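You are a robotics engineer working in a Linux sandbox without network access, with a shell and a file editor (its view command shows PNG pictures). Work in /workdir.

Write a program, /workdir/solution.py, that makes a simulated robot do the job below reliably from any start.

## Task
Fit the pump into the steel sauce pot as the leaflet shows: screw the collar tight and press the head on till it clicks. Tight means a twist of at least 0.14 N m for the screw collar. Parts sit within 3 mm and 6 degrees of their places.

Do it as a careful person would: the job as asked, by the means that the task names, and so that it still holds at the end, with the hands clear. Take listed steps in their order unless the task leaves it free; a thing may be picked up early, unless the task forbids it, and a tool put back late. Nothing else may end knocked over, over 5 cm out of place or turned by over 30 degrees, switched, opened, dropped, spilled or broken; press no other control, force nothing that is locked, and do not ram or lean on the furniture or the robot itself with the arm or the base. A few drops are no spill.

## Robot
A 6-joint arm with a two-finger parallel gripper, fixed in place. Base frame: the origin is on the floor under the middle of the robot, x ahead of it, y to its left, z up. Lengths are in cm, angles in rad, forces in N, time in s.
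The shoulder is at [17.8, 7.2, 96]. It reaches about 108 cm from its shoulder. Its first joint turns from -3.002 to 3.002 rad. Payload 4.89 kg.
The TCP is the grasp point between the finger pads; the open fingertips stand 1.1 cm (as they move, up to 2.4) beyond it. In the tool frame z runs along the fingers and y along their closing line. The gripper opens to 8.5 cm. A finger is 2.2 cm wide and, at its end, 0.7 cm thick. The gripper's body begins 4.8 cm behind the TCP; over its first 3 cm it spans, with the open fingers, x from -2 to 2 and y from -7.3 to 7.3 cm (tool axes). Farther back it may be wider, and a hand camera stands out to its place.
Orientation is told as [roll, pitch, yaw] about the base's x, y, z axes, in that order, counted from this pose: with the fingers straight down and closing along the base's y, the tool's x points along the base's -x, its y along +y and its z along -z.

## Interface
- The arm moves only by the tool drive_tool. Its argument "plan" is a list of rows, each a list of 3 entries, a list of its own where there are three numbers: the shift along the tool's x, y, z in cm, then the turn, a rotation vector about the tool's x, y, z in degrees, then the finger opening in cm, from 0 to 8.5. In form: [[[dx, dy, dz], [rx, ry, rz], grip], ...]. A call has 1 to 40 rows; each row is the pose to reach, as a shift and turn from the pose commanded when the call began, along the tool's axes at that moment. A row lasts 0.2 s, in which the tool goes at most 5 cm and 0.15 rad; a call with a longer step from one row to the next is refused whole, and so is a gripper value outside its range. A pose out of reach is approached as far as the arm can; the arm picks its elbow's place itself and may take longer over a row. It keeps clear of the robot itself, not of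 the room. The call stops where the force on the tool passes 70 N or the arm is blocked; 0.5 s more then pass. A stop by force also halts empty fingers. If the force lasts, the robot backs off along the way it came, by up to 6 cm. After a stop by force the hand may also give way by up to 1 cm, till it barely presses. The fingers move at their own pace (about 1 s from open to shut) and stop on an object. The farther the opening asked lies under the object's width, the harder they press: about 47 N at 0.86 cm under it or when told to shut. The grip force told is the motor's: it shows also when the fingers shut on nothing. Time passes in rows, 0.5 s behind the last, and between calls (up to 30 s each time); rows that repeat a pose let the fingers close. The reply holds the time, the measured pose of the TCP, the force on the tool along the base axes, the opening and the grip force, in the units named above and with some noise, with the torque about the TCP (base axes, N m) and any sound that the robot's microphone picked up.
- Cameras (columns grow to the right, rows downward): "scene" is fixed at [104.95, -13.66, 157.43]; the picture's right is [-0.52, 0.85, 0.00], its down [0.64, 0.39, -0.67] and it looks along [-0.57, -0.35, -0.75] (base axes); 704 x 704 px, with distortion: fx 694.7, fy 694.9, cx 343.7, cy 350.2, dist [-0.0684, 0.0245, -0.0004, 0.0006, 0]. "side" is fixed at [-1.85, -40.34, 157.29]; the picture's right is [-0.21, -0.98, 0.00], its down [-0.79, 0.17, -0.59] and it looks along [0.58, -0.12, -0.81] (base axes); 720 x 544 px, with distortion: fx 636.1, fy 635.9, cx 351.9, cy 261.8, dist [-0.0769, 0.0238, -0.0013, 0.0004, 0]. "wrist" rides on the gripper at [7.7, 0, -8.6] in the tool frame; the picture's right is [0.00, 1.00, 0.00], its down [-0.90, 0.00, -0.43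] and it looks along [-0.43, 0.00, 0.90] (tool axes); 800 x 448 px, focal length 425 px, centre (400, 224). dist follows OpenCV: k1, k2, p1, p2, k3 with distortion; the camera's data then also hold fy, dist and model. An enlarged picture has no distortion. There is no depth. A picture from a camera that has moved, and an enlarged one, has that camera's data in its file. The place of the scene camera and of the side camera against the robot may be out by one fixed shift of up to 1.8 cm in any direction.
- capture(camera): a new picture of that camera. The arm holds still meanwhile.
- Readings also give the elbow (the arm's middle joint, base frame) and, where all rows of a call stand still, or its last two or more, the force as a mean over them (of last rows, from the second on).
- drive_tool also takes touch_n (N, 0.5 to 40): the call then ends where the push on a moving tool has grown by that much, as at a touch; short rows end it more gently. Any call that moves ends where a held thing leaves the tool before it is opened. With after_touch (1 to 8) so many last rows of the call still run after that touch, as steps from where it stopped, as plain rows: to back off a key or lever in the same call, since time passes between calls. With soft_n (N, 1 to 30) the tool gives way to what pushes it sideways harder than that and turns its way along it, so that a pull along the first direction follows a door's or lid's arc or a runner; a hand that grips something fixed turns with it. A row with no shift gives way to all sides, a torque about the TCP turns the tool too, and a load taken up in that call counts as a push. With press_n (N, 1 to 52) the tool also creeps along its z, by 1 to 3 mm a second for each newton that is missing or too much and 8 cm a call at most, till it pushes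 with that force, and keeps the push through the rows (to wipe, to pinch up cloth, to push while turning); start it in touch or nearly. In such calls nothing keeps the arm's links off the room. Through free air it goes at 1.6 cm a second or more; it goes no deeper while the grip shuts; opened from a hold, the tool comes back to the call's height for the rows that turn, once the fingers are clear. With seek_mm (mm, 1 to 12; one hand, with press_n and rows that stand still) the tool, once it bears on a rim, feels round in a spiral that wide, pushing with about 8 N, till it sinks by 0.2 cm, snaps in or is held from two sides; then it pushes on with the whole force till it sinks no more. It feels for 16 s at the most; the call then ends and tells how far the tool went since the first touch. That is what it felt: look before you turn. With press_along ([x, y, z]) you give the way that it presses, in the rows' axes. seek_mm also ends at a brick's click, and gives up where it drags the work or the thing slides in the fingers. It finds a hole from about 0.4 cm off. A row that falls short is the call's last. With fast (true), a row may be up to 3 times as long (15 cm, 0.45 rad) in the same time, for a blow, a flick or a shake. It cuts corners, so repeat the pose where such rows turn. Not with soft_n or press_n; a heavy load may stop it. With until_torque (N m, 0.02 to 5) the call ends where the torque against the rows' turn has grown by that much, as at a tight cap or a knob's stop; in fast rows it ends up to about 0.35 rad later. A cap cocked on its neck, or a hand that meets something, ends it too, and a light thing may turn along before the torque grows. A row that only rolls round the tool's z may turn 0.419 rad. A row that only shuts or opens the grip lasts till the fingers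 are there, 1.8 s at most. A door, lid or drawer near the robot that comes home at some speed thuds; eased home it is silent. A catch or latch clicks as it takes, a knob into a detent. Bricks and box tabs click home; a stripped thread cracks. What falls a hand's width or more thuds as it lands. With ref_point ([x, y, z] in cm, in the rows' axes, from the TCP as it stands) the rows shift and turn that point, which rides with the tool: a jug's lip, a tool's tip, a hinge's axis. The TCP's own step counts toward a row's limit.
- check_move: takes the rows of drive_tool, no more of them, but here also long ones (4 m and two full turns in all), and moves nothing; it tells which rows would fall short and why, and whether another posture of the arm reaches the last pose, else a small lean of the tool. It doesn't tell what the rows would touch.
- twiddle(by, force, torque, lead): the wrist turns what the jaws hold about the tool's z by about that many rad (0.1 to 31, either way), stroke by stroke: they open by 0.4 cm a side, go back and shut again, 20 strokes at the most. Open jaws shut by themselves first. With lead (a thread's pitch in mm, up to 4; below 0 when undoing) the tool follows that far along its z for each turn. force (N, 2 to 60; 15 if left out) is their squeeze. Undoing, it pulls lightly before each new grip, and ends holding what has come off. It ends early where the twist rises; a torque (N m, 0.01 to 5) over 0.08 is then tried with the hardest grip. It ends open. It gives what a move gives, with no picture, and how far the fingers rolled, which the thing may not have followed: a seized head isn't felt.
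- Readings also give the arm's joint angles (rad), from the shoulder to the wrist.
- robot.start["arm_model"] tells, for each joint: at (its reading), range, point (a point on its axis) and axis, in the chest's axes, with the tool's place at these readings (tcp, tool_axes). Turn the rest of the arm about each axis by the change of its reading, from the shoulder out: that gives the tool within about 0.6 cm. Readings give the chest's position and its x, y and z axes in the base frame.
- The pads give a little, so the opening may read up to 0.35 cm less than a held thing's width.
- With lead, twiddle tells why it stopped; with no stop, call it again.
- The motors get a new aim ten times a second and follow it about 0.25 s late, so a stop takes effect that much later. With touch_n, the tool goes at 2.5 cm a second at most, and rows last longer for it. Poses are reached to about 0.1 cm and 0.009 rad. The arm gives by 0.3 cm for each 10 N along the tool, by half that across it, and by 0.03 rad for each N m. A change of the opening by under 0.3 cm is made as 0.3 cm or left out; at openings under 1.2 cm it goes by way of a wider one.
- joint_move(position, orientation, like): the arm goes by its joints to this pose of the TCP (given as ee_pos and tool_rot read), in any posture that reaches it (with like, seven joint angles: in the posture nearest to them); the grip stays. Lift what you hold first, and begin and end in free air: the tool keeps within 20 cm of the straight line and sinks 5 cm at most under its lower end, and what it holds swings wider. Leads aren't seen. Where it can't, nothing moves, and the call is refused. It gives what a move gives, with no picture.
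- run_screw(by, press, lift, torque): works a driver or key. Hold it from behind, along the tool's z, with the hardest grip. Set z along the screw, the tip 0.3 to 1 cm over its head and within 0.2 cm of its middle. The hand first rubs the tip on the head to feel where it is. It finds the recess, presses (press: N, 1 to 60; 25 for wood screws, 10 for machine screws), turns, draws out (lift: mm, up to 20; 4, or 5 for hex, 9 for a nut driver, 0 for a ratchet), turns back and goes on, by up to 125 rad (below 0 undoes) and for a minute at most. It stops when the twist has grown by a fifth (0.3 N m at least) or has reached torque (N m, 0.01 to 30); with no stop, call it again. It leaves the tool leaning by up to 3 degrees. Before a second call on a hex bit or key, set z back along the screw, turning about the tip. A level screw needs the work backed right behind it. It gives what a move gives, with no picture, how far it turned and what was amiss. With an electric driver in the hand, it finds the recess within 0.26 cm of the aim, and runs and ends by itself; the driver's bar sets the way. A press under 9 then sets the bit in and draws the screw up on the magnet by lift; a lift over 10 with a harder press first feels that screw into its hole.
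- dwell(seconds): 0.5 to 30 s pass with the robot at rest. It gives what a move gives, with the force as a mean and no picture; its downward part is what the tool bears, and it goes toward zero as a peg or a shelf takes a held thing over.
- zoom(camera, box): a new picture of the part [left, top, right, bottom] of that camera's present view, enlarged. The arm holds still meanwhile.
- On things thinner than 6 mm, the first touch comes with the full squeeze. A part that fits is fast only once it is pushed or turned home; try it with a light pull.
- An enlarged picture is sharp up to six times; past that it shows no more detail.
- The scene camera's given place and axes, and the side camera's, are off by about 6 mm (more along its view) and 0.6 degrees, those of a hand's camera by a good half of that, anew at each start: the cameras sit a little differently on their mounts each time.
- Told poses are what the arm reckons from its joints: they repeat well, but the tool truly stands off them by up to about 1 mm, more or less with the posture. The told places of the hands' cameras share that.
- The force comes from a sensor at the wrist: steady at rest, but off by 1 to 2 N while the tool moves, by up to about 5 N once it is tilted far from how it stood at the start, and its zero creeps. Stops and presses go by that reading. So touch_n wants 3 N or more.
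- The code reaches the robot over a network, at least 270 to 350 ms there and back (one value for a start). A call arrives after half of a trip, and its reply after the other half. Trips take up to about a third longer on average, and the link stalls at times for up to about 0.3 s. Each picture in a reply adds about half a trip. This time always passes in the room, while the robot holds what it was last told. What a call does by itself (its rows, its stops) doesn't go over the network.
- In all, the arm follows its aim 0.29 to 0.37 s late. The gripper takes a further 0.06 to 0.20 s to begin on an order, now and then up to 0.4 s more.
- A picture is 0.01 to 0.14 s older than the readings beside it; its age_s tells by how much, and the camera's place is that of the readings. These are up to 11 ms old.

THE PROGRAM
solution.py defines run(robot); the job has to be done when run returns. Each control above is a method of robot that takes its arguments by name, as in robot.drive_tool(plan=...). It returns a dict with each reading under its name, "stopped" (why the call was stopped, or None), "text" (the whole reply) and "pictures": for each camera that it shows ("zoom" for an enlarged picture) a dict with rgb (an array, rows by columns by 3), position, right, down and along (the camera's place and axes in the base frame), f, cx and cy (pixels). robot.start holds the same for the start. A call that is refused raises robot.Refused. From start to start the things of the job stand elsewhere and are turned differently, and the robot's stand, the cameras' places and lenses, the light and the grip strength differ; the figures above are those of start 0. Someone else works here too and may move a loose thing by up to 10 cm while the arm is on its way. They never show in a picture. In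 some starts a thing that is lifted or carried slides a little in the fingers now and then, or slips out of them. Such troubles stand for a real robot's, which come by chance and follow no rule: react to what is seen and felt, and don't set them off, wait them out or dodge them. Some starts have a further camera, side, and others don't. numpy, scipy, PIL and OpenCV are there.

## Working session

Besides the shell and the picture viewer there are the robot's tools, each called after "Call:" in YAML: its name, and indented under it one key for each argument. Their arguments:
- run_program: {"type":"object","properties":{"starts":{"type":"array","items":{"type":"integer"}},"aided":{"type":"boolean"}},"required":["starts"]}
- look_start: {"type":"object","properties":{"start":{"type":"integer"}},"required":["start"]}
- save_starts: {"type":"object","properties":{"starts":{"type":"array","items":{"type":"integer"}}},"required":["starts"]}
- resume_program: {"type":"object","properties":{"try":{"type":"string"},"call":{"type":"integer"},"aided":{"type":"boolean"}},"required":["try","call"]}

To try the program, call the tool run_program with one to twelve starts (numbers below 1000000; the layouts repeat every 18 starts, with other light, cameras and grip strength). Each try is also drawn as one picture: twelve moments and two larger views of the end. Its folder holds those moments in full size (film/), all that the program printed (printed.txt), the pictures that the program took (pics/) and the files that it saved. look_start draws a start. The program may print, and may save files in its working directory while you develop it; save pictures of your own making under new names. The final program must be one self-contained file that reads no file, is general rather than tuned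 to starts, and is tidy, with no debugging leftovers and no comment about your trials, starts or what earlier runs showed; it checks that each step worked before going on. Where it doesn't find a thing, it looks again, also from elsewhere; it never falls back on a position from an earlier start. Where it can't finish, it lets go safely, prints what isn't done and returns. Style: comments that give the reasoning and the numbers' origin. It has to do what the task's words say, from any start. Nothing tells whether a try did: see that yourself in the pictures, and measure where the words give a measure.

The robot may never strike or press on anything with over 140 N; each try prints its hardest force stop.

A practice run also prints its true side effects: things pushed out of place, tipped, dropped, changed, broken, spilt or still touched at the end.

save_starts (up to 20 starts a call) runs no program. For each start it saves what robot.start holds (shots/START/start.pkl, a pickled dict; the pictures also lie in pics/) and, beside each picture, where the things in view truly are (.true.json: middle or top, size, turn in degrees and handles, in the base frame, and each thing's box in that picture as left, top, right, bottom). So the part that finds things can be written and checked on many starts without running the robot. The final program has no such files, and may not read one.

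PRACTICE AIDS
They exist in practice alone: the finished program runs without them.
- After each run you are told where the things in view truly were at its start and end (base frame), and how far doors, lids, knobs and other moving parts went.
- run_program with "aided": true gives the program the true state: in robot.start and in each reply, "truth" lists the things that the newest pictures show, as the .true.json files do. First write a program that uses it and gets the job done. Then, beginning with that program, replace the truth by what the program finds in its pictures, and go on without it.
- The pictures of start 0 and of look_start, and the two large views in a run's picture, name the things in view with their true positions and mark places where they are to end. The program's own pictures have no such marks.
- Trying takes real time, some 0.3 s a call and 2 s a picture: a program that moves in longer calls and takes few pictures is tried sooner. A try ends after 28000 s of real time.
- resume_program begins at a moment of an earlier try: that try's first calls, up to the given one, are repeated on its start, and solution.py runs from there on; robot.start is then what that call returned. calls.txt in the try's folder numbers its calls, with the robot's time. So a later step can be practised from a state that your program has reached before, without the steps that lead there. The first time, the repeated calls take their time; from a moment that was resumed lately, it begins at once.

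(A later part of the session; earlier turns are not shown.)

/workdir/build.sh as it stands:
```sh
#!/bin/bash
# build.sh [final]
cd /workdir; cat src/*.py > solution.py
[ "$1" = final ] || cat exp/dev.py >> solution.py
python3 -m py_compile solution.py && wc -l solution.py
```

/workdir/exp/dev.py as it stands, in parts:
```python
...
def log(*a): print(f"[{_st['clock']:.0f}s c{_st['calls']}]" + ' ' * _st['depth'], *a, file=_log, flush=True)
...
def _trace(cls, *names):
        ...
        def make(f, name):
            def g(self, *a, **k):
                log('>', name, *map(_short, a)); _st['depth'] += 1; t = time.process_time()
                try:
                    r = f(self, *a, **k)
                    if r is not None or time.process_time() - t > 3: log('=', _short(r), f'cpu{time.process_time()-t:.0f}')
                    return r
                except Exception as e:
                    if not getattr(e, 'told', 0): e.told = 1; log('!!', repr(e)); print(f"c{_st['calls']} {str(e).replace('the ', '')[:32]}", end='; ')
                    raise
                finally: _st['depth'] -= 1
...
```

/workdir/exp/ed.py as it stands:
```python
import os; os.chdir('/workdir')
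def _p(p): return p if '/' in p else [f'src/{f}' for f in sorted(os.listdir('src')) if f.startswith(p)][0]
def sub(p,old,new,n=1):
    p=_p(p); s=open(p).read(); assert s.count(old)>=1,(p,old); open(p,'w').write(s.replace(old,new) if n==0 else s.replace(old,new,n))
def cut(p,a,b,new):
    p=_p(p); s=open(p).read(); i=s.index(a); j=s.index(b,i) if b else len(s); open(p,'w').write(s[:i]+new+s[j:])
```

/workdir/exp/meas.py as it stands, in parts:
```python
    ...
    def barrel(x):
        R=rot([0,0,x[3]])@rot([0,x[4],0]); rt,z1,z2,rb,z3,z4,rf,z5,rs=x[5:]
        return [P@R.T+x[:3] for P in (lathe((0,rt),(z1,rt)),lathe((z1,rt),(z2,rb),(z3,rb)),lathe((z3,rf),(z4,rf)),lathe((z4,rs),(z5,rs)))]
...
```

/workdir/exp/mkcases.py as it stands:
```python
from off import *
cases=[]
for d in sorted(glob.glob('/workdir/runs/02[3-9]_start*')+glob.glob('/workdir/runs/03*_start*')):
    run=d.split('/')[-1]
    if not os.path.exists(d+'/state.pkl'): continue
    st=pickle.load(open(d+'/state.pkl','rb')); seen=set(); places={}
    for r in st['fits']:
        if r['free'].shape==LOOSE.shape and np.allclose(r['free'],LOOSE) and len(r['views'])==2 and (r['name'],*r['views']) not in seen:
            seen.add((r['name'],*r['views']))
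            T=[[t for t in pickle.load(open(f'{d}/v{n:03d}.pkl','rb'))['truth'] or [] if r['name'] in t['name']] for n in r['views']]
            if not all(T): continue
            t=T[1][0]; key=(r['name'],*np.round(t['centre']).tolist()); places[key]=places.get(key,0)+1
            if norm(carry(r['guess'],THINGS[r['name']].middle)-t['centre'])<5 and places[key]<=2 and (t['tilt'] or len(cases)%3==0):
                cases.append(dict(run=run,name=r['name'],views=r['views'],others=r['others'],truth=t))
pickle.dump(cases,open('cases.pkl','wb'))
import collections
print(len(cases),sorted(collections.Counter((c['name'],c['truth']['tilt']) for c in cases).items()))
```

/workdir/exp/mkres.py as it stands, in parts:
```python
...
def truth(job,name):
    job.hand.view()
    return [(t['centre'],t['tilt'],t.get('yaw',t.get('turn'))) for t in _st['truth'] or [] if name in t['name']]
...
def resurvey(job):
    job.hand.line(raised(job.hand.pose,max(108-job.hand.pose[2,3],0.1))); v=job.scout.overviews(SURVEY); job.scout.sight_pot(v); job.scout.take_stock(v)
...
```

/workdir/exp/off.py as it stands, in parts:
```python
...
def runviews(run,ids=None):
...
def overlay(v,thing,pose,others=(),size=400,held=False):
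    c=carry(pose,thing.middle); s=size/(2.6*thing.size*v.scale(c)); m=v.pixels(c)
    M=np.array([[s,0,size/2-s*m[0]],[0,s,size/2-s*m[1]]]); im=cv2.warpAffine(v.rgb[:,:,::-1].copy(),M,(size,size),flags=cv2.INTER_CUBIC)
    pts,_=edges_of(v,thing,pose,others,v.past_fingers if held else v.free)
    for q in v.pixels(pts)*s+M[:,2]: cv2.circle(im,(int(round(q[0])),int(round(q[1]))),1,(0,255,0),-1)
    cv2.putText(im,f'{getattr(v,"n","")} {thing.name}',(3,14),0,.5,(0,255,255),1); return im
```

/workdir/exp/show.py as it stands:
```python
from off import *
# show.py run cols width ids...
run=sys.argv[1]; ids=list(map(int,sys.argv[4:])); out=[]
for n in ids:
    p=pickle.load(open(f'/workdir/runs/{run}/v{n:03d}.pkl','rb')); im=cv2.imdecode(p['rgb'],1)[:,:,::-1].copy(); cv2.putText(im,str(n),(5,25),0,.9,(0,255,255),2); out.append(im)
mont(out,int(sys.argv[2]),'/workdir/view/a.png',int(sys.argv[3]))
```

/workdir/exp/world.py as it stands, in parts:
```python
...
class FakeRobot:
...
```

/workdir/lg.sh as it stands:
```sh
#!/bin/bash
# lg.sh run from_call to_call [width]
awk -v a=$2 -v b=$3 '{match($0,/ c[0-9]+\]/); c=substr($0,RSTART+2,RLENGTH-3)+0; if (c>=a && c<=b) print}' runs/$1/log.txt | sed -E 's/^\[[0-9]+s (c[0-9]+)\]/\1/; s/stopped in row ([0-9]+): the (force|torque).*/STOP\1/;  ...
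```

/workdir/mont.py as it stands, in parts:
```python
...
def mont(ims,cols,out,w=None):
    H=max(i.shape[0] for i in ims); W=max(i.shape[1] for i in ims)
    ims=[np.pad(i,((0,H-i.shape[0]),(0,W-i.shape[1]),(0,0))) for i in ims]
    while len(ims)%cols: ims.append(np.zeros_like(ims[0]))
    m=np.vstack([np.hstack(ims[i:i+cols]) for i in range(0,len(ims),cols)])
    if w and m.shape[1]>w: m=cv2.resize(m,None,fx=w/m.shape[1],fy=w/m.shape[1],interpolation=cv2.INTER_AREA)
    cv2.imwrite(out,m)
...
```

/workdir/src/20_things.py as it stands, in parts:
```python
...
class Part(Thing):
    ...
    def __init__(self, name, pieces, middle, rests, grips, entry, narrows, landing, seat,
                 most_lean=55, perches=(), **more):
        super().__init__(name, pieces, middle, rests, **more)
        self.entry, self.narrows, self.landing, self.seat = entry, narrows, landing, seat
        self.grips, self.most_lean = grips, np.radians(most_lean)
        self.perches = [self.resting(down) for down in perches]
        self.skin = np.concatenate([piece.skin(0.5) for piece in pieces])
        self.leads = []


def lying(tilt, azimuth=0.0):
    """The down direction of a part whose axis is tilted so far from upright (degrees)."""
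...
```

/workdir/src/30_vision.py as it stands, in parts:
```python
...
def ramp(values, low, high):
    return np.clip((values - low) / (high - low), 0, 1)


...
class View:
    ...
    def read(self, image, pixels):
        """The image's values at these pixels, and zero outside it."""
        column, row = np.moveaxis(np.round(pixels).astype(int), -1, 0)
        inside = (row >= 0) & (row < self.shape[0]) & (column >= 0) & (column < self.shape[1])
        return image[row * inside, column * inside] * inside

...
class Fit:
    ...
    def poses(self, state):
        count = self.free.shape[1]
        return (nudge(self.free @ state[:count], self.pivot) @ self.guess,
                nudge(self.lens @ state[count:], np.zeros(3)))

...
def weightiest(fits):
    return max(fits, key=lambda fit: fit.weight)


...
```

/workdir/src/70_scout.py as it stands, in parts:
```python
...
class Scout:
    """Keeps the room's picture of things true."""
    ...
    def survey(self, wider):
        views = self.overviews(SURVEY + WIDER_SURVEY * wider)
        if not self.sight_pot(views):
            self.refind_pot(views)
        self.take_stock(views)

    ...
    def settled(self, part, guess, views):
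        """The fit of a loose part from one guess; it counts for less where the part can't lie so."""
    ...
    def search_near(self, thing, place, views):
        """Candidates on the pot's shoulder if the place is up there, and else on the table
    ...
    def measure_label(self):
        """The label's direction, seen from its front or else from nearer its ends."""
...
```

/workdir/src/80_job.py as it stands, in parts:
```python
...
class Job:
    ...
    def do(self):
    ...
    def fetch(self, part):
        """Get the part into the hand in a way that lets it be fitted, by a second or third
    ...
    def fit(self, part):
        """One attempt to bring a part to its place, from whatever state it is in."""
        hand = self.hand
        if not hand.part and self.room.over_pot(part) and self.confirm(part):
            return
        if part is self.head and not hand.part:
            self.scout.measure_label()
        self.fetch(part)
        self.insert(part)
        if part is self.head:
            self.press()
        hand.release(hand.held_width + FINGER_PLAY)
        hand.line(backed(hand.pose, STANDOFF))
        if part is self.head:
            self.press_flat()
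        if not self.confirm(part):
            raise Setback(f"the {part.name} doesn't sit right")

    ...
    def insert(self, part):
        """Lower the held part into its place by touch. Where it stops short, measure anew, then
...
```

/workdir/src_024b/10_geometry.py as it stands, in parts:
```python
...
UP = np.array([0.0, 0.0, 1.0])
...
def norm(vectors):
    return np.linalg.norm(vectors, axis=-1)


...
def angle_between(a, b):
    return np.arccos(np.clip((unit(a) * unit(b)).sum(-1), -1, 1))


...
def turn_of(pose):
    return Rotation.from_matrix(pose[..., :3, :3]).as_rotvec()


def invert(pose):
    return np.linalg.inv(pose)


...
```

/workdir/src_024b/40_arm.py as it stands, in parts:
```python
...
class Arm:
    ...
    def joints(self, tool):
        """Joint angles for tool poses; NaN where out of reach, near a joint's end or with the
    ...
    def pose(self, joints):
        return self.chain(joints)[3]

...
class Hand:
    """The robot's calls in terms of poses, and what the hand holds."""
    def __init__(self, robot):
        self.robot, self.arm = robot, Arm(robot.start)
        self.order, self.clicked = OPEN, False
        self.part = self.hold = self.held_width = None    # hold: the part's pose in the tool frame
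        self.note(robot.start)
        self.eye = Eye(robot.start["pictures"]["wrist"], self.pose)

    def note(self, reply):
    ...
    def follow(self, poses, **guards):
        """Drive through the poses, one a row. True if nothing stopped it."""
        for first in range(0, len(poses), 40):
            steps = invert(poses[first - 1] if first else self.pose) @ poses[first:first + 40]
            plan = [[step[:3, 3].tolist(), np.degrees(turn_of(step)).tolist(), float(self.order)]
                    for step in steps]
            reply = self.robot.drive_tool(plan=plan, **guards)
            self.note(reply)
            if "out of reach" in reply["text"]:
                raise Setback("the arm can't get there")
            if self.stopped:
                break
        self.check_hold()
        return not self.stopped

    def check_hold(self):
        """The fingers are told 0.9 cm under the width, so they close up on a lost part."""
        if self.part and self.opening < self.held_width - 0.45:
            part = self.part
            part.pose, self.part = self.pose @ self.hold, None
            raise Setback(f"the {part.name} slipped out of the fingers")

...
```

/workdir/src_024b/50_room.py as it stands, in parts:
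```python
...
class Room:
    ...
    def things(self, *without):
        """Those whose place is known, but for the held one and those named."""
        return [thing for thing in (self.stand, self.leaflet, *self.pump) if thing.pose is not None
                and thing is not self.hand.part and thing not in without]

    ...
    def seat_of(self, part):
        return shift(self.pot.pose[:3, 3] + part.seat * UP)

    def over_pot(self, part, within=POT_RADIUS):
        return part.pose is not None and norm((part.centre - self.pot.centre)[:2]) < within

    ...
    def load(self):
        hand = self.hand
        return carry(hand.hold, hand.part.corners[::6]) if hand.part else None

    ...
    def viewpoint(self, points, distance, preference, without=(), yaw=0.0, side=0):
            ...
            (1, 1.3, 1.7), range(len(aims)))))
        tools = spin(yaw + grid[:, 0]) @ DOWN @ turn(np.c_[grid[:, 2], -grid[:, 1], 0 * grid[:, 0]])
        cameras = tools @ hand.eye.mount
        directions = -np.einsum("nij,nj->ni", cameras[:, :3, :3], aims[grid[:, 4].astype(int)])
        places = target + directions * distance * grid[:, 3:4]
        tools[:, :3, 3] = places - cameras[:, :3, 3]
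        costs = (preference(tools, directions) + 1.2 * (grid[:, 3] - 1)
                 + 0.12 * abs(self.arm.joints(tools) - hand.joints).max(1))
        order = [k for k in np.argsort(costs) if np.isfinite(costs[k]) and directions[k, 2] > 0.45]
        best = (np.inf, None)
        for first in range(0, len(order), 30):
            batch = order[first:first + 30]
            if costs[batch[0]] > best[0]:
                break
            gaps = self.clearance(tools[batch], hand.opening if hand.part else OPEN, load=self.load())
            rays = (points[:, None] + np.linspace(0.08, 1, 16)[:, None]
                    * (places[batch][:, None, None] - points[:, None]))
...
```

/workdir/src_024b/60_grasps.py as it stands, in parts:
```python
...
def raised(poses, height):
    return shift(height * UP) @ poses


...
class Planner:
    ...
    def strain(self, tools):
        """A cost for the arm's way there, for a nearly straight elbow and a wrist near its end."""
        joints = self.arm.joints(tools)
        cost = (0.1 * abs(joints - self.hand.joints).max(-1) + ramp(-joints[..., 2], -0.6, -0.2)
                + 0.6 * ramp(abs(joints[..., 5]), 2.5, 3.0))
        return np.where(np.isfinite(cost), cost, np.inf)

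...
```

```bash
cd /workdir/exp && cat > t33.py <<'E'
from world import *
cases=pickle.load(open('cases.pkl','rb'))
S=pickle.load(open('/workdir/shots/0/start.pkl','rb')); hand=Hand(FakeRobot(S)); room=Room(hand); sc=Scout(room,S)
T={t.name:t for t in (room.stand,room.leaflet,*room.pump)}; out=[]
for k in map(int,sys.argv[1:]):
    c=cases[k]
    eye,V,st=runviews(c['run'],c['views']); vs=[V[i] for i in c['views']]; room.table=st['table']
    for t in T.values(): t.pose=None; t.fitted=False
    for nme,p in c['others']: T[nme].pose=p
    for t in room.parts: t.fitted=room.over_pot(t,1)
    p=T[c['name']]; ctr=np.array(c['truth']['centre'])
    found=sc.search_near(p,ctr,vs) or sc.search_near(p,ctr,vs[-1:])
    fs=[sc.settled(p,g,vs) for g in found[0][1]]; print(c['truth'],[(round(f.quality,2),round(np.degrees(angle_between(f.pose[:3,2],UP)))) for f in fs]); f=weightiest(fs)
    out+=[overlay(v,p,f.pose,room.things(p),size=250) for v in vs]
mont(out,4,'/workdir/view/a.png',1000)
E
python t33.py 27 49 153 161
```

```text
{'name': 'screw collar', 'centre': [37.8, -54.6, 75.7], 'size': [4.9, 4.9, 3.4], 'yaw': -128.0, 'tilt': 0, 'foot_top_z': [74.0, 77.4]} [(0.48, 9), (0.28, 171), (0.15, 74)]
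{'name': 'pump spring', 'centre': [67.7, -72.3, 74.8], 'size': [1.6, 1.5, 3.6], 'yaw': 72.0, 'tilt': 90, 'foot_top_z': [73.8, 75.8]} [(0.56, 90)]
{'name': 'pump head', 'centre': [16.5, -77.4, 75.5], 'size': [3.8, 8.4, 3.1], 'yaw': 106.0, 'tilt': 180, 'foot_top_z': [74.0, 77.1]} [(0.79, 179), (0.22, 61), (0.11, 8), (0.26, 57)]
{'name': 'pump head', 'centre': [56.3, -48.1, 75.4], 'size': [3.8, 8.4, 3.1], 'yaw': -173.0, 'tilt': 149, 'foot_top_z': [71.9, 78.9]} [(0.23, 70), (0.25, 11), (0.35, 168), (0.31, 42)]
```

View /workdir/view/a.png

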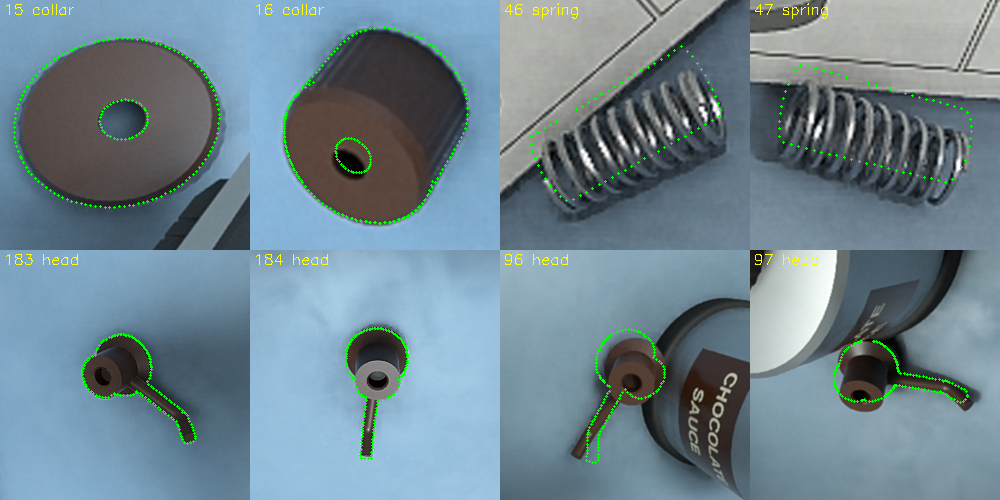

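```bash
cd /workdir && cat > exp/b1.py <<'E'
_DROP=0
def go(job):
    resurvey(job); job.barrel.pose=raised(job.room.seat_of(job.barrel),10); job.scout.label=0.0
    job.steps=job.steps[1:3]; job.do(); print(truth(job,'barrel'))
E
python exp/mkres.py 026_start137 exp/b1.py; sed -n 126,130p runs/026_start137/calls.txt
```

```text
2384 solution.py
126 351.0 s drive_tool
127 352.8 s drive_tool
128 354.3 s drive_tool
129 357.2 s drive_tool
130 357.5 s capture
```

Call:
resume_program:
  try: "026_start137"
  call: 128
  aided: true

```text
start 137: the program ran to its end; ended at 769 s after 147 calls; force stops 0; side effects: none; picture: runs/027_start137/film.png
truly, at the start (base frame, cm): steel sauce pot middle [44.5, 50.9, 80.3], turned -109.0 degrees; pump barrel middle [36.0, 83.9, 75.3], turned 76.0 degrees; pump spring middle [41.1, 63.8, 76.8], turned -36.0 degrees; pump plunger middle [55.4, 36.6, 77.3], turned 9.0 degrees; screw collar middle [42.1, 33.5, 75.7], turned -37.0 degrees; pump head middle [30.2, 55.1, 75.5], turned -127.0 degrees; leaflet middle [71.0, 40.7, 87.3], turned -85.0 degrees; fountain crown middle [46.8, -8.5, 75.3], turned 90.0 degrees
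truly, at the end (base frame, cm): steel sauce pot middle [44.5, 50.9, 80.3], turned -109.0 degrees; pump barrel middle [44.5, 50.9, 82.6], turned -166.0 degrees; pump spring middle [44.6, 51.0, 84.0], turned 112.0 degrees; pump plunger middle [55.4, 36.6, 77.3], turned 9.0 degrees; screw collar middle [42.1, 33.5, 75.7], turned -37.0 degrees; pump head middle [30.2, 55.1, 75.5], turned -127.0 degrees; leaflet middle [71.0, 40.7, 87.3], turned -85.0 degrees
c66 spring slipped out of fingers; c116 spring slipped out of fingers; c121 arm can't get there; [([44.5, 50.9, 82.6], 0, -166.0)]
```

```bash
cd /workdir && ./lg.sh 027_start137 56 67 | grep -v -E "fit |find" | cut -c1-180;  ./lg.sh 027_start137 104 123 | grep -v -E "fit (pot|stand|collar|head|plunger|leaflet)|find" | cut -c1-180; echo; ./lg.sh 026_start138 146 167 | grep -v -E "fit |find" | cut -c1-180
```

```text
c57 = True cpu1
c57 > pick spring
c57 = (<[68.83 5.9 74.75] tilt90.0 yaw-180>,<[1.88 0. 4.4] tilt135.0 yaw0>,1.56,1.30) cpu0
c57 > take spring <[68.83 5.9 74.75] tilt90.0 yaw-180> <[1.88 0. 4.4] tilt135.0 yaw0> 1.56 1.30
c63 drive 12 {'touch_n': 4.0} [64.43, 5.9, 76.63] F [-0.5, 0.8, 2.7] Mz -0.08 w 2.88 q7 3.012 
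c65 > insert spring
c65 > sight spring 2.62
c66 drive 40 {} [58.42, 3.93, 92.21] F [-1.0, 0.9, 1.9] Mz -0.12 w 0.6 q7 2.944 thud stopped in row 11: the held thing left the tool; the commanded pose is now the measur
c66 !! Setback('the spring slipped out of the fingers')
c66 > back_off
c105 > take_stock .
c105 fit spring v[28, 29, 30, 31, 32, 33, 34, 35, 36] q0.52 w2 <[48.35 -9.78 73.93] tilt0.0 yaw0> moved [0.04 -0.05 0.] E [2.95 -12.58 0.93] tilt 90 
c105 fit spring v[28, 29, 30, 31, 32, 33, 34, 35, 36] q0.38 w-19 <[48.05 -11.53 74.75] tilt90.0 yaw-101> moved [0.06 -0.45 0.] E [2.98 -12.56 -0.05] tilt 90 
c105 fit spring v[28, 29, 30, 31, 32, 33, 34, 35, 36] q0.53 w3 <[45.76 -6.74 73.93] tilt0.0 yaw-0> moved [0. 0.04 0.] E [0.36 -9.54 0.93] tilt 90 
c105 fit spring v[28, 29, 30, 31, 32, 33, 34, 35, 36] q0.39 w-16 <[44.55 -6.58 74.75] tilt90.0 yaw176> moved [-0.25 0.09 0.] E [0.95 -9.5 -0.05] tilt 90 
c105 fit spring v[28, 29, 30, 31, 32, 33, 34, 35, 36] q0.41 w-45 <[82. -10.43 74.75] tilt90.0 yaw-180> moved [-0.39 0.08 0.] E [38.4 -13.21 -0.05] tilt 90 
c105 fit spring v[28, 29, 30, 31, 32, 33, 34, 35, 36] q0.60 w22 <[43.65 2.25 74.75] tilt90.0 yaw-160> moved [0. 0.31 0.] E [-0.05 0.05 -0.05] tilt 90 
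c105 fit spring v[28, 29, 30, 31, 32, 33, 34, 35, 36] q0.32 w-33 <[46.43 2.79 73.93] tilt0.0 yaw-0> moved [0.25 -0.03 0.] E [1.03 -0.01 0.93] tilt 90 
c105 > examine spring <[43.65 2.25 74.75] tilt90.0 yaw-160>
c109 fit spring v[37, 38] q0.91 w107 <[43.69 2.27 74.74] tilt90.7 yaw-86> moved [-0.12 0.17 -0.03] E [-0. 0.04 -0.09] tilt 90 
c109 fit spring v[37, 38] q0.90 w105 <[43.69 2.27 74.75] tilt90.0 yaw-71> moved [-0. 0.01 0.] E [-0.01 0.05 -0.05] tilt 90 
c109 fit spring v[37, 38] q0.63 w28 <[44.17 2.42 74.18] tilt15.6 yaw-1> moved [-0.06 0.1 0.19] E [-0.79 -0.17 1.12] tilt 90 
c109 fit spring v[37, 38] q0.63 w29 <[44.17 2.42 74.16] tilt16.6 yaw-3> moved [0.02 0.01 -0.04] E [-0.77 -0.16 1.08] tilt 90 
c109 fit spring v[37, 38] q0.63 w29 <[44.16 2.42 74.16] tilt16.6 yaw1> moved [0. -0. 0.] E [-0.77 -0.17 1.08] tilt 90 
c109 = True cpu1
c109 > pick spring
c109 = (<[43.69 2.27 74.75] tilt90.0 yaw146>,<[1.74 0. 4.52] tilt144.0 yaw0>,1.56,1.30) cpu0
c109 > take spring <[43.69 2.27 74.75] tilt90.0 yaw146> <[1.74 0. 4.52] tilt144.0 yaw0> 1.56 1.30
c111 fit spring v[39] q0.95 w58 <[43.7 2.23 74.75] tilt90.0 yaw146> moved [0.01 -0.04 0.] E [0. 0.01 -0.05] tilt 90 
c114 drive 12 {'touch_n': 4.0} [47.91, 3.71, 76.44] F [-0.3, -1.5, -1.3] Mz -0.16 w 2.84 q7 -0.23 
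c116 drive 4 {} [47.92, 3.71, 79.41] F [-0.7, -1.7, -0.3] Mz -0.18 w 0.72 q7 -0.23 stopped in row 4: the held thing left the tool; the commanded pose is now the measured 
c116 !! Setback('the spring slipped out of the fingers')
c116 > back_off
c118 > fit spring
c118 > examine spring <[43.69 2.31 77.69] tilt89.7 yaw-174>
c121 !! Setback("the arm can't get there")
c121 > back_off
c123 > fit spring
c123 > examine spring <[43.69 2.31 77.69] tilt89.7 yaw-174>

c148 = True cpu2
c148 > pick spring
c148 = (<[48.06 -6.45 74.5] tilt55.3 yaw-30>,<[0.99 -1.71 4.23] tilt126.0 yaw120>,1.56,1.30) cpu0
c148 > take spring <[48.06 -6.45 74.5] tilt55.3 yaw-30> <[0.99 -1.71 4.23] tilt126.0 yaw120> 1.56 1.30
c150 !! Setback("the spring isn't where it was")
c150 > back_off
c152 > examine spring <[48.06 -6.45 74.5] tilt55.3 yaw163>
c157 = True cpu2
c157 > pick spring
c157 > slide_clear spring
c157 !! Setback('there is no room to take the spring')
c157 > back_off
c159 > examine spring <[45.98 -5.66 73.] tilt8.3 yaw1>
c166 !! Setback("the arm can't get there")
c166 > back_off
```

```bash
cd /workdir && python - <<'E'
import sys; sys.path.insert(0,'/workdir/exp')
from ed import *
sub('40','''        self.note(robot.start)
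        self.eye''','''        self.missed = []                                  # goals that the arm fell short of
        self.note(robot.start)
        self.eye''')
sub('40','''            if "out of reach" in reply["text"]:
''','''            if "out of reach" in reply["text"]:
                self.missed.append(poses[-1])
''')
sub('50','''        order = [k for k in np.argsort(costs) if np.isfinite(costs[k]) and directions[k, 2] > 0.45]''','''        costs += hand.misgiving(tools)
        order = [k for k in np.argsort(costs) if np.isfinite(costs[k]) and directions[k, 2] > 0.45]''')
sub('40','''    def check_hold(self):''','''    def misgiving(self, tools):
        """A cost for poses like those that the arm fell short of, so that others are tried."""
        return sum(3 * (norm((tools - goal)[..., :3, 3]) + 20 * norm(turn_of(invert(goal) @ tools)) < 15)
                   for goal in self.missed)

    def check_hold(self):''')
sub('60','''                + 0.6 * ramp(abs(joints[..., 5]), 2.5, 3.0))''','''                + 0.6 * ramp(abs(joints[..., 5]), 2.5, 3.0) + self.hand.misgiving(tools))''')
sub('20','''        self.leads = []


def lying''','''        self.leads, self.attempts = [], 0


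def lying''')
sub('80','''        if part is self.head and not hand.part:
            self.scout.measure_label()
        self.fetch(part)''','''        if part is self.head and not hand.part:
            self.scout.measure_label()
        # Where it keeps going wrong, something else may be mistaken for the part, or be in the way.
        part.attempts += 1
        if part.attempts % 3 == 0 and not hand.part and not self.room.over_pot(part):
            self.scout.survey(wider=part.attempts > 3)
        self.fetch(part)''')
s=open('/workdir/exp/dev.py').read()
s=s.replace("""            return r
        return call""","""            if 'out of reach' in r.get('text',''): log('REACH', r['text'][:600].replace('\\n',' '))
            return r
        return call""")
open('/workdir/exp/dev.py','w').write(s)
E
grep -n "key=lambda fit" src/*.py; ./build.sh; awk 'length>100{c++} length>105{d++} length>110{e++} END{print c,d,e}' src/*.py
```

```text
src/30_vision.py:411:    return max(fits, key=lambda fit: fit.weight)
src/70_scout.py:127:                          key=lambda fit: fit.quality)
2397 solution.py
60 21 4
```

Call:
run_program:
  starts: [140,141,142,143,144,145,146,147,148,149]
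  aided: true

```text
start 140: the program ran to its end; ended at 1171 s after 466 calls; force stops 0; side effects: none; picture: runs/028_start140/film.png
truly, at the start (base frame, cm): steel sauce pot middle [40.8, -57.7, 80.3], turned 169.0 degrees; pump barrel middle [72.8, -53.7, 75.6], turned 34.0 degrees; pump spring middle [61.8, -60.4, 75.8], turned 56.0 degrees; pump plunger middle [50.9, -46.5, 77.3], turned 3.0 degrees; screw collar middle [48.3, -72.3, 75.7], turned -103.0 degrees; pump head middle [27.3, -51.5, 75.5], turned 9.0 degrees
truly, at the end (base frame, cm): steel sauce pot middle [40.8, -57.7, 80.3], turned 169.0 degrees; pump barrel middle [40.8, -57.7, 82.6], turned 179.0 degrees; pump spring middle [40.6, -57.6, 84.0], turned 4.0 degrees; pump plunger middle [40.8, -57.7, 89.1], turned -126.0 degrees; screw collar middle [40.8, -57.7, 87.0], turned -150.0 degrees; pump head middle [41.2, -55.4, 92.9], turned 168.0 degrees
c34 barrel slipped out of fingers; c50 barrel slipped out of fingers; c99 spring slipped out of fingers; c153 plunger slipped out of fingers; c183 plunger slipped out of fingers; c245 collar slipped out of fingers; c357 head slipped out of fingers; c383 head slipped out of fingers; end 1171s pics 128 cpu 169

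start 141: the program ran to its end; ended at 1235 s after 481 calls; force stops 0; side effects: none; picture: runs/028_start141/film.png
truly, at the start (base frame, cm): steel sauce pot middle [31.5, 43.4, 80.3], turned -172.0 degrees; pump barrel middle [52.4, 55.3, 75.3], turned -49.0 degrees; pump spring middle [33.9, 65.6, 75.8], turned -32.0 degrees; pump plunger middle [54.8, 55.5, 77.3], turned -128.0 degrees; screw collar middle [46.2, 40.4, 75.7], turned 41.0 degrees; pump head middle [49.9, 28.2, 75.5], turned -158.0 degrees
truly, at the end (base frame, cm): steel sauce pot middle [31.6, 43.5, 80.3], turned -173.0 degrees; pump barrel middle [31.6, 43.5, 82.6], turned 80.0 degrees; pump spring middle [31.7, 43.4, 84.0], turned 174.0 degrees; pump plunger middle [31.6, 43.5, 89.1], turned -93.0 degrees; screw collar middle [31.6, 43.5, 87.0], turned 44.0 degrees; pump head middle [31.3, 45.8, 92.9], turned -174.0 degrees
c52 barrel slipped out of fingers; c108 spring slipped out of fingers; c184 plunger slipped out of fingers; c241 collar slipped out of fingers; c259 collar isn't where it was; c365 head slipped out of fingers; c391 head slipped out of fingers; c417 head slipped out of fingers; end 1235s pics 140 cpu 193

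start 142: the program ran to its end; ended at 1546 s after 559 calls; force stops 0; side effects: none; picture: runs/028_start142/film.png
truly, at the start (base frame, cm): steel sauce pot middle [40.8, 52.1, 80.3], turned 59.0 degrees; pump barrel middle [33.6, 86.5, 75.3], turned -77.0 degrees; pump spring middle [49.8, 67.2, 75.8], turned 141.0 degrees; pump plunger middle [41.0, 81.7, 77.3], turned -153.0 degrees; screw collar middle [28.0, 38.5, 75.7], turned -138.0 degrees; pump head middle [55.4, 46.8, 75.5], turned -83.0 degrees
truly, at the end (base frame, cm): steel sauce pot middle [40.8, 52.1, 80.3], turned 59.0 degrees; pump barrel middle [40.8, 52.1, 82.6], turned -18.0 degrees; pump spring middle [40.6, 52.0, 84.0], turned 97.0 degrees; pump plunger middle [40.7, 52.1, 89.1], turned -111.0 degrees; screw collar middle [87.3, 102.9, 76.5], turned -124.0 degrees; pump head middle [61.0, 40.5, 75.5], turned -24.0 degrees; leaflet middle [73.3, 44.7, 87.3], turned -85.0 degrees
c36 barrel slipped out of fingers; c85 spring slipped out of fingers; c140 plunger slipped out of fingers; c204 collar slipped out of fingers; c248 collar wasn't found; c306 collar wasn't found; c352 collar wasn't found; c398 collar wasn't found; c464 collar wasn't found; c510 collar wasn't found; c556 collar wasn't found; Not done (the collar wasn't found): put the collar on; screw the collar tight; press the head on; turn the spout over the label
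end 1546s pics 235 cpu 323

start 143: the program ran to its end; ended at 634 s after 230 calls; force stops 0; side effects: none; picture: runs/028_start143/film.png
truly, at the start (base frame, cm): steel sauce pot middle [51.6, 52.1, 80.3], turned 172.0 degrees; pump barrel middle [39.9, 59.7, 75.3], turned -155.0 degrees; pump spring middle [50.0, 72.0, 75.8], turned 122.0 degrees; pump plunger middle [31.3, 60.3, 77.3], turned -38.0 degrees; screw collar middle [30.5, 79.2, 75.7], turned 79.0 degrees; pump head middle [35.1, 34.1, 75.5], turned -8.0 degrees
truly, at the end (base frame, cm): steel sauce pot middle [51.6, 52.1, 80.3], turned 172.0 degrees; pump barrel middle [51.6, 52.1, 82.6], turned -154.0 degrees; pump spring middle [51.7, 52.0, 84.0], turned 106.0 degrees; pump plunger middle [61.6, 50.9, 74.8], turned 35.0 degrees; screw collar middle [30.5, 79.2, 75.7], turned 79.0 degrees; pump head middle [35.1, 34.1, 75.5], turned -8.0 degrees; leaflet middle [73.4, 49.9, 87.3], turned -93.0 degrees
c40 barrel slipped out of fingers; c78 spring slipped out of fingers; c129 plunger slipped out of fingers; c161 there is no room to take plunger; c177 there is no room to take plunger; c183 there is no room to take plunger; c189 there is no room to take plunger; c215 there is no room to take plunger; c221 there is no room to take plunger; c227 there is no room to take plunger; Not done (there is no room to take the plunger): set the plunger on the spring; put the collar on; screw the collar tight; press the head on; turn the spout over the label
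end 634s pics 84 cpu 146

start 144: the program ran to its end; ended at 1113 s after 430 calls; force stops 0; side effects: none; picture: runs/028_start144/film.png
truly, at the start (base frame, cm): steel sauce pot middle [50.3, -47.6, 80.3], turned -138.0 degrees; pump barrel middle [85.7, -62.6, 75.3], turned -173.0 degrees; pump spring middle [62.0, -53.2, 75.8], turned 160.0 degrees; pump plunger middle [53.2, -73.3, 77.3], turned -63.0 degrees; screw collar middle [33.1, -43.9, 75.7], turned -5.0 degrees; pump head middle [28.1, -57.9, 75.5], turned 172.0 degrees
truly, at the end (base frame, cm): steel sauce pot middle [50.3, -47.6, 80.3], turned -138.0 degrees; pump barrel middle [50.3, -47.6, 82.6], turned 145.0 degrees; pump spring middle [50.3, -47.5, 84.0], turned 176.0 degrees; pump plunger middle [50.3, -47.6, 89.1], turned 69.0 degrees; screw collar middle [50.3, -47.6, 87.0], turned 16.0 degrees; pump head middle [48.8, -45.9, 92.9], turned -138.0 degrees
c38 barrel slipped out of fingers; c122 spring slipped out of fingers; c171 plunger slipped out of fingers; c228 collar slipped out of fingers; c333 head slipped out of fingers; end 1113s pics 110 cpu 144

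start 145: the program ran to its end; ended at 2347 s after 901 calls; force stops 0; side effects: none; picture: runs/028_start145/film.png
truly, at the start (base frame, cm): steel sauce pot middle [52.8, -40.6, 80.3], turned -149.0 degrees; pump barrel middle [83.2, -48.0, 75.3], turned 118.0 degrees; pump spring middle [57.4, -53.2, 75.8], turned 45.0 degrees; pump plunger middle [56.6, -58.2, 77.3], turned -106.0 degrees; screw collar middle [37.8, -54.6, 75.7], turned -128.0 degrees; pump head middle [36.6, -45.6, 75.5], turned 128.0 degrees; pump parts stand middle [75.8, -41.7, 76.2], turned 150.0 degrees
truly, at the end (base frame, cm): steel sauce pot middle [52.8, -40.6, 80.3], turned -149.0 degrees; pump barrel middle [52.8, -40.6, 82.6], turned -145.0 degrees; pump spring middle [52.8, -40.5, 84.0], turned 81.0 degrees; pump plunger middle [52.8, -40.6, 89.1], turned -132.0 degrees; screw collar middle [52.8, -40.6, 87.0], turned -3.0 degrees; pump head middle [51.6, -38.6, 92.9], turned -149.0 degrees; pump parts stand middle [75.8, -41.7, 76.2], turned 150.0 degrees
c37 barrel slipped out of fingers; c106 spring slipped out of fingers; c159 plunger slipped out of fingers; c187 plunger slipped out of fingers; c250 collar slipped out of fingers; c329 collar doesn't go in; c406 collar doesn't go in; c471 collar doesn't go in; c537 collar doesn't go in; c620 collar doesn't go in; c686 collar doesn't go in; c801 head slipped out of fingers; c827 head slipped out of fingers; c901 too many calls;  "solution.py", line 1224, in go
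    hand.sweep(path)
    ~~~~~~~~~~^^^^^^
  File "solution.py", line 973, in sweep
    if not self.follow(self.arm.pose(path)):
           ~~~~~~~~~~~^^^^^^^^^^^^^^^^^^^^^
  File "solution.py", line 925, in follow
    reply = self.robot.drive_tool(plan=plan, **guards)
  File "solution.py", line 2382, in call
    if _st['calls'] > 900: raise RuntimeError('too many calls')
                           ^^^^^^^^^^^^^^^^^^^^^^^^^^^^^^^^^^^^
RuntimeError: too many calls

end 2347s pics 227 cpu 341

start 146: the program ran to its end; ended at 2028 s after 706 calls; force stops 0; side effects: none; picture: runs/028_start146/film.png
truly, at the start (base frame, cm): steel sauce pot middle [47.6, -43.7, 80.3], turned -177.0 degrees; pump barrel middle [76.3, -49.6, 75.3], turned 26.0 degrees; pump spring middle [51.7, -53.3, 75.8], turned -164.0 degrees; pump plunger middle [88.2, -45.1, 77.3], turned -153.0 degrees; screw collar middle [59.6, -58.6, 75.7], turned 163.0 degrees; pump head middle [50.0, -63.1, 75.5], turned 103.0 degrees
truly, at the end (base frame, cm): steel sauce pot middle [47.6, -43.7, 80.3], turned -177.0 degrees; pump barrel middle [47.5, -43.6, 82.6], turned -140.0 degrees; pump spring middle [47.5, -43.5, 84.0], turned 168.0 degrees; pump plunger middle [47.5, -43.6, 89.1], turned 136.0 degrees; screw collar middle [-15.7, -11.3, 7.0], turned -52.0 degrees; pump head middle [48.3, -62.4, 75.5], turned 126.0 degrees; fountain crown middle [-3.5, -56.8, 75.3], turned 0.0 degrees; fountain basin middle [-16.5, -44.3, 75.5], turned 180.0 degrees; large tier middle [-18.0, -63.3, 75.5], turned -180.0 degrees
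c51 barrel slipped out of fingers; c124 spring slipped out of fingers; c180 plunger slipped out of fingers; c251 collar slipped out of fingers; c313 collar wasn't found; c385 collar wasn't found; c443 collar wasn't found; c503 collar wasn't found; c587 collar wasn't found; c645 collar wasn't found; c703 collar wasn't found; Not done (the collar wasn't found): put the collar on; screw the collar tight; press the head on; turn the spout over the label
end 2028s pics 298 cpu 447

start 147: the program ran to its end; ended at 1080 s after 415 calls; force stops 0; side effects: none; picture: runs/028_start147/film.png
truly, at the start (base frame, cm): steel sauce pot middle [58.7, -51.3, 80.3], turned -115.0 degrees; pump barrel middle [67.2, -61.0, 75.3], turned 115.0 degrees; pump spring middle [83.0, -57.0, 75.8], turned 38.0 degrees; pump plunger middle [78.9, -32.9, 77.3], turned -67.0 degrees; screw collar middle [57.6, -37.4, 75.7], turned 30.0 degrees; pump head middle [42.7, -59.5, 75.5], turned -53.0 degrees; fountain crown middle [-3.5, -51.8, 75.3], turned 0.0 degrees; fountain basin middle [-16.5, -39.3, 75.5], turned 180.0 degrees; large tier middle [-18.0, -58.3, 75.5], turned -180.0 degrees
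truly, at the end (base frame, cm): steel sauce pot middle [58.7, -51.3, 80.3], turned -115.0 degrees; pump spring middle [58.5, -51.3, 84.0], turned 121.0 degrees; pump plunger middle [58.7, -51.3, 89.1], turned -37.0 degrees; screw collar middle [58.7, -51.3, 87.0], turned 22.0 degrees; pump head middle [56.6, -50.3, 92.9], turned -115.0 degrees
c40 barrel slipped out of fingers; c58 spring slipped out of fingers; c123 plunger slipped out of fingers; c189 collar slipped out of fingers; c309 head slipped out of fingers; end 1080s pics 111 cpu 163

start 148: the program ran to its end; ended at 1434 s after 565 calls; force stops 0; side effects: sp head on the floor; picture: runs/028_start148/film.png
truly, at the start (base frame, cm): steel sauce pot middle [45.4, -48.5, 80.3], turned -113.0 degrees; pump barrel middle [80.9, -46.7, 75.3], turned -135.0 degrees; pump spring middle [62.4, -26.8, 74.8], turned -176.0 degrees; pump plunger middle [47.3, -31.1, 77.3], turned 8.0 degrees; screw collar middle [32.3, -38.0, 75.7], turned 136.0 degrees; pump head middle [18.4, -51.2, 75.5], turned -77.0 degrees
truly, at the end (base frame, cm): steel sauce pot middle [45.4, -48.6, 80.3], turned -113.0 degrees; pump barrel middle [45.3, -48.5, 82.6], turned 52.0 degrees; pump spring middle [45.4, -48.6, 84.0], turned 48.0 degrees; pump plunger middle [45.3, -48.5, 89.1], turned 102.0 degrees; screw collar middle [45.4, -48.6, 87.0], turned 174.0 degrees; pump head middle [11.8, -56.5, 1.3], turned -159.0 degrees; fountain crown middle [-13.5, -51.8, 75.3], turned 0.0 degrees
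c40 barrel slipped out of fingers; c105 spring slipped out of fingers; c146 plunger slipped out of fingers; c211 collar slipped out of fingers; c283 head isn't where it was; c300 head slipped out of fingers; c350 head wasn't found; c389 head wasn't found; c428 head wasn't found; c485 head wasn't found; c524 head wasn't found; c563 head wasn't found; Not done (the head wasn't found): press the head on; turn the spout over the label
end 1434s pics 214 cpu 231

start 149: the program ran to its end; ended at 1864 s after 677 calls; force stops 0; side effects: sp collar on the floor; picture: runs/028_start149/film.png
truly, at the start (base frame, cm): steel sauce pot middle [37.9, 56.0, 80.3], turned 66.0 degrees; pump barrel middle [31.1, 74.0, 75.3], turned 160.0 degrees; pump spring middle [48.8, 69.3, 75.8], turned 103.0 degrees; pump plunger middle [49.7, 83.2, 78.3], turned 0.0 degrees; screw collar middle [53.0, 54.0, 75.7], turned 84.0 degrees; pump head middle [40.1, 37.3, 75.5], turned -129.0 degrees
truly, at the end (base frame, cm): steel sauce pot middle [37.9, 56.0, 80.3], turned 66.0 degrees; pump barrel middle [37.9, 56.1, 82.6], turned 63.0 degrees; pump spring middle [37.7, 56.1, 84.0], turned 78.0 degrees; pump plunger middle [37.8, 56.1, 89.1], turned -34.0 degrees; screw collar middle [-4.8, 105.7, 1.7], turned -67.0 degrees; pump head middle [40.1, 37.3, 75.5], turned -129.0 degrees
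c53 barrel slipped out of fingers; c124 spring slipped out of fingers; c157 spring slipped out of fingers; c182 spring slipped out of fingers; c221 plunger slipped out of fingers; c288 collar slipped out of fingers; c342 collar wasn't found; c406 collar wasn't found; c456 collar wasn't found; c506 collar wasn't found; c574 collar wasn't found; c624 collar wasn't found; c674 collar wasn't found; Not done (the collar wasn't found): put the collar on; screw the collar tight; press the head on; turn the spout over the label
end 1864s pics 276 cpu 408
```

```bash
cd /workdir; ./lg.sh 028_start145 250 407 | grep -E "> take|> laying|> examine|STOP|!!" | cut -c1-150 | head -30; ./lg.sh 028_start145 250 407 | grep -B9 "> pick" | grep "fit collar" | cut -c1-150 | head -16; echo; ./lg.sh 028_start148 283 301 | grep -E "> take|drive|> sight" | cut -c1-170; for r in 142 146 149; do grep -B6 "collar slipped" runs/028_start$r/log.txt | grep -E "take|INJ" | cut -c1-150; done
```

```text
c250 !! Setback('the collar slipped out of the fingers')
c262 > take_stock .
c262 > examine collar <[46.81 -60.45 77.34] tilt180.0 yaw-81>
c266 > take collar <[46.82 -60.54 77.34] tilt180.0 yaw-62> <[0.45 -0.78 -0.23] tilt54.0 yaw120> 4.90 1.30
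c273 > laying collar <[0.46 -0.79 -0.18] tilt54.0 yaw120> 4.89
c275 drive 21 {'touch_n': 4.0} [52.85, -59.02, 77.41] F [-0.3, -0.2, -1.1] Mz 0.0 w 4.89 q7 2.318 STOP13
c277 > examine collar <[52.67 -59.02 76.5] tilt90.1 yaw90>
c281 > take collar <[49.48 -58.44 76.44] tilt90.0 yaw179> <[0.69 0. 3.47] tilt135.0 yaw0> 4.90 1.30
c298 drive 19 {'touch_n': 4.0} [52.01, -40.61, 91.96] F [0.1, -0.2, 2.5] Mz 0.01 w 4.89 q7 -1.103 STOP3
c307 drive 19 {'touch_n': 4.0} [51.92, -40.65, 91.95] F [-0.3, -0.3, 1.8] Mz 0.02 w 4.89 q7 -1.107 STOP3
c316 drive 19 {'touch_n': 4.0} [52.03, -40.7, 91.96] F [0.2, 0.2, 1.7] Mz -0.03 w 4.89 q7 -1.105 STOP3
c324 drive 17 {'touch_n': 4.0} [51.45, -40.67, 96.05] F [-0.5, 0.2, 3.2] Mz 0.0 w 4.81 q7 -1.117 STOP4
c325 > laying collar <[1.28 0.01 3.62] tilt132.8 yaw0> 4.89
c327 drive 23 {'touch_n': 4.0} [49.74, -59.13, 77.81] F [-0.3, 0.1, 1.8] Mz 0.02 w 4.75 q7 -1.398 STOP12
c329 !! Setback("the collar doesn't go in")
c341 > take_stock .
c341 > examine collar <[50.27 -58.99 73.99] tilt0.0 yaw-4>
c345 > take collar <[50.27 -59.08 77.34] tilt180.0 yaw147> <[0.24 -0.65 -0.37] tilt45.0 yaw110> 4.90 1.30
c352 > laying collar <[0.25 -0.7 -0.35] tilt45.0 yaw110> 4.81
c354 drive 20 {'touch_n': 4.0} [49.01, -57.98, 77.19] F [-0.3, -0.7, -1.5] Mz -0.04 w 4.81 q7 2.388 STOP13
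c356 > examine collar <[48.66 -57.98 76.45] tilt90.0 yaw90>
c360 > take collar <[45.51 -58.34 76.44] tilt90.0 yaw-178> <[0.44 0. 3.55] tilt144.0 yaw0> 4.90 1.30
c375 drive 19 {'touch_n': 4.0} [52.17, -41.22, 92.1] F [0.6, 1.2, 0.7] Mz -0.06 w 4.75 q7 -2.009 STOP3
c384 drive 20 {'touch_n': 4.0} [52.16, -41.18, 92.14] F [0.3, 0.9, 0.7] Mz -0.06 w 4.72 q7 -2.002 STOP3
c392 drive 17 {'touch_n': 4.0} [52.5, -40.84, 96.28] F [0.4, 1.0, 1.4] Mz -0.06 w 4.72 q7 -1.962 STOP3
c401 drive 19 {'touch_n': 4.0} [52.35, -41.06, 92.14] F [0.4, 0.6, 0.5] Mz -0.02 w 4.72 q7 -1.974 STOP2
c402 > laying collar <[0.64 0.03 3.52] tilt141.0 yaw0> 4.81
c404 drive 21 {'touch_n': 4.0} [50.4, -59.29, 78.01] F [0.3, 0.7, 0.8] Mz -0.05 w 4.72 q7 -1.691 STOP9
c406 !! Setback("the collar doesn't go in")
c266 fit collar v[86, 87] q0.82 w489 <[46.82 -60.54 77.34] tilt180.0 yaw-70> moved [-0.01 0.01 0.] 
c266 fit collar v[86, 87] q0.75 w218 <[46.83 -60.57 74.16] tilt0.9 yaw-0> moved [-0.08 0.03 0.17] 
c266 fit collar v[86, 87] q0.75 w217 <[46.83 -60.57 74.16] tilt0.9 yaw1> moved [-0. 0. 0.] 
c266 fit collar v[86, 87] q0.75 w217 <[46.83 -60.57 74.16] tilt0.9 yaw1> moved [-0. 0. 0.] 
c266 fit collar v[86, 87] q0.59 w82 <[46.97 -60.5 73.99] tilt0.0 yaw-5> moved [0.14 0.04 0.] 
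c266 fit collar v[86, 87] q0.49 w-8 <[47.6 -59.01 75.72] tilt96.4 yaw7> moved [0.27 0.03 -0.91] 
c266 fit collar v[86, 87] q0.49 w-12 <[47.6 -59. 75.73] tilt96.4 yaw-5> moved [0.01 0. 0.01] 
c266 fit collar v[86, 87] q0.49 w-12 <[47.6 -59. 75.73] tilt96.4 yaw-5> moved [0.01 0. 0.01] 
c281 fit collar v[89, 90] q0.45 w-37 <[50.66 -58.55 74.85] tilt17.7 yaw5> moved [-0. 0. 0.01] E [0.16 -0.07 -0.05] tilt 90 
c281 fit collar v[89, 90] q0.40 w-81 <[51.87 -59.28 74.45] tilt24.9 yaw-1> moved [-0.1 0.12 0.14] E [0.42 -0.34 -0.54] tilt 90 
c281 fit collar v[89, 90] q0.43 w-62 <[51.9 -58.91 74.48] tilt22.7 yaw5> moved [-0.05 0.19 0.06] E [0.37 -0.14 -0.47] tilt 90 
c281 fit collar v[89, 90] q0.43 w-61 <[51.9 -58.9 74.48] tilt22.5 yaw2> moved [-0. 0. 0.] E [0.37 -0.14 -0.47] tilt 90 
c281 fit collar v[89, 90] q0.39 w-85 <[51.93 -59.31 74.54] tilt27.5 yaw-3> moved [-0.39 -0.08 0.06] E [0.4 -0.35 -0.47] tilt 90 
c281 fit collar v[89, 90] q0.42 w-71 <[51.88 -57.87 74.73] tilt29.3 yaw-3> moved [-0.54 -0.08 0.29] E [0.27 -0.01 -0.31] tilt 90 
c281 fit collar v[89, 90] q0.42 w-65 <[51.92 -57.6 75.07] tilt38.8 yaw-11> moved [-0.04 0.02 0.18] E [0.23 0.01 -0.13] tilt 90 
c281 fit collar v[89, 90] q0.43 w-62 <[51.99 -57.62 75.11] tilt40.1 yaw-4> moved [0.01 -0.01 0.02] E [0.25 -0. -0.11] tilt 90 

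c291 > take head <[20.2 -56.63 73.94] tilt0.0 yaw-161> <[0. 0. 3.63] tilt180.0 yaw0> 3.76 1.30
c296 drive 12 {'touch_n': 4.0} [20.18, -56.63, 77.57] F [-0.4, 0.1, 0.5] Mz 0.04 w 5.05 q7 -1.89 
c298 > sight head 2.73
c300 drive 27 {} [50.27, -42.02, 96.73] F [-0.3, 0.26, 0.6] Mz 0.04 w 2.83 q7 -0.569 thud, thud INJECTED DROP
[555s c204]    drive 23 {} [48.67, 50.62, 96.59] F [0.35, 0.35, 0.45] Mz 0.0 w 4.04 q7 -0.379  INJECTED DROP
[705s c251]   drive 11 {} [45.7, -44.29, 100.94] F [0.25, 0.17, 0.05] Mz 0.0 w 4.0 q7 0.504 thud INJECTED DROP
[801s c288]   drive 11 {} [40.57, 59.25, 101.1] F [-0.93, 0.42, 0.02] Mz 0.03 w 4.0 q7 -1.248 thud INJECTED DROP
```

```bash
cd /workdir && ./lg.sh 028_start143 140 178 | grep -v -E "fit (pot|stand|collar|head|spring|leaflet)|find|fit plunger" | cut -c1-150; grep "fit plunger" runs/028_start143/log.txt | tail -1 | cut -c1-170; cd exp; python show.py 028_start143 2 1000 83 84
```

```text
c149 > take_stock .
c149 > examine plunger <[57.91 51.18 74.92] tilt94.8 yaw118>
c153 = True cpu1
c153 > pick plunger
c153 > slide_clear plunger
c155 drive 13 {'touch_n': 4.0} [59.97, 41.82, 76.54] F [1.5, 0.7, 2.2] Mz 0.1 w 0.0 q7 0.302 
c156 drive 17 {'touch_n': 4.0} [59.88, 48.86, 76.48] F [1.6, 0.3, 2.0] Mz 0.1 w 0.0 q7 0.429 
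c157 > examine plunger <[58. 56.84 74.87] tilt94.8 yaw74>
c161 = True cpu2
c161 > pick plunger
c161 > slide_clear plunger
c161 !! Setback('there is no room to take the plunger')
c161 > back_off
c163 > survey
c173 > take_stock .
c173 > examine plunger <[59.73 53.74 74.92] tilt94.8 yaw121>
c177 = True cpu1
c177 > pick plunger
c177 > slide_clear plunger
c177 !! Setback('there is no room to take the plunger')
c177 > back_off
[620s c227]     fit plunger v[83, 84] q0.79 w131 <[59.79 53.77 74.92] tilt94.8 yaw86> moved [-0.01 -0.    0.  ] TRUE err [-0.1   0.09 -0.16] tilt 95 
```

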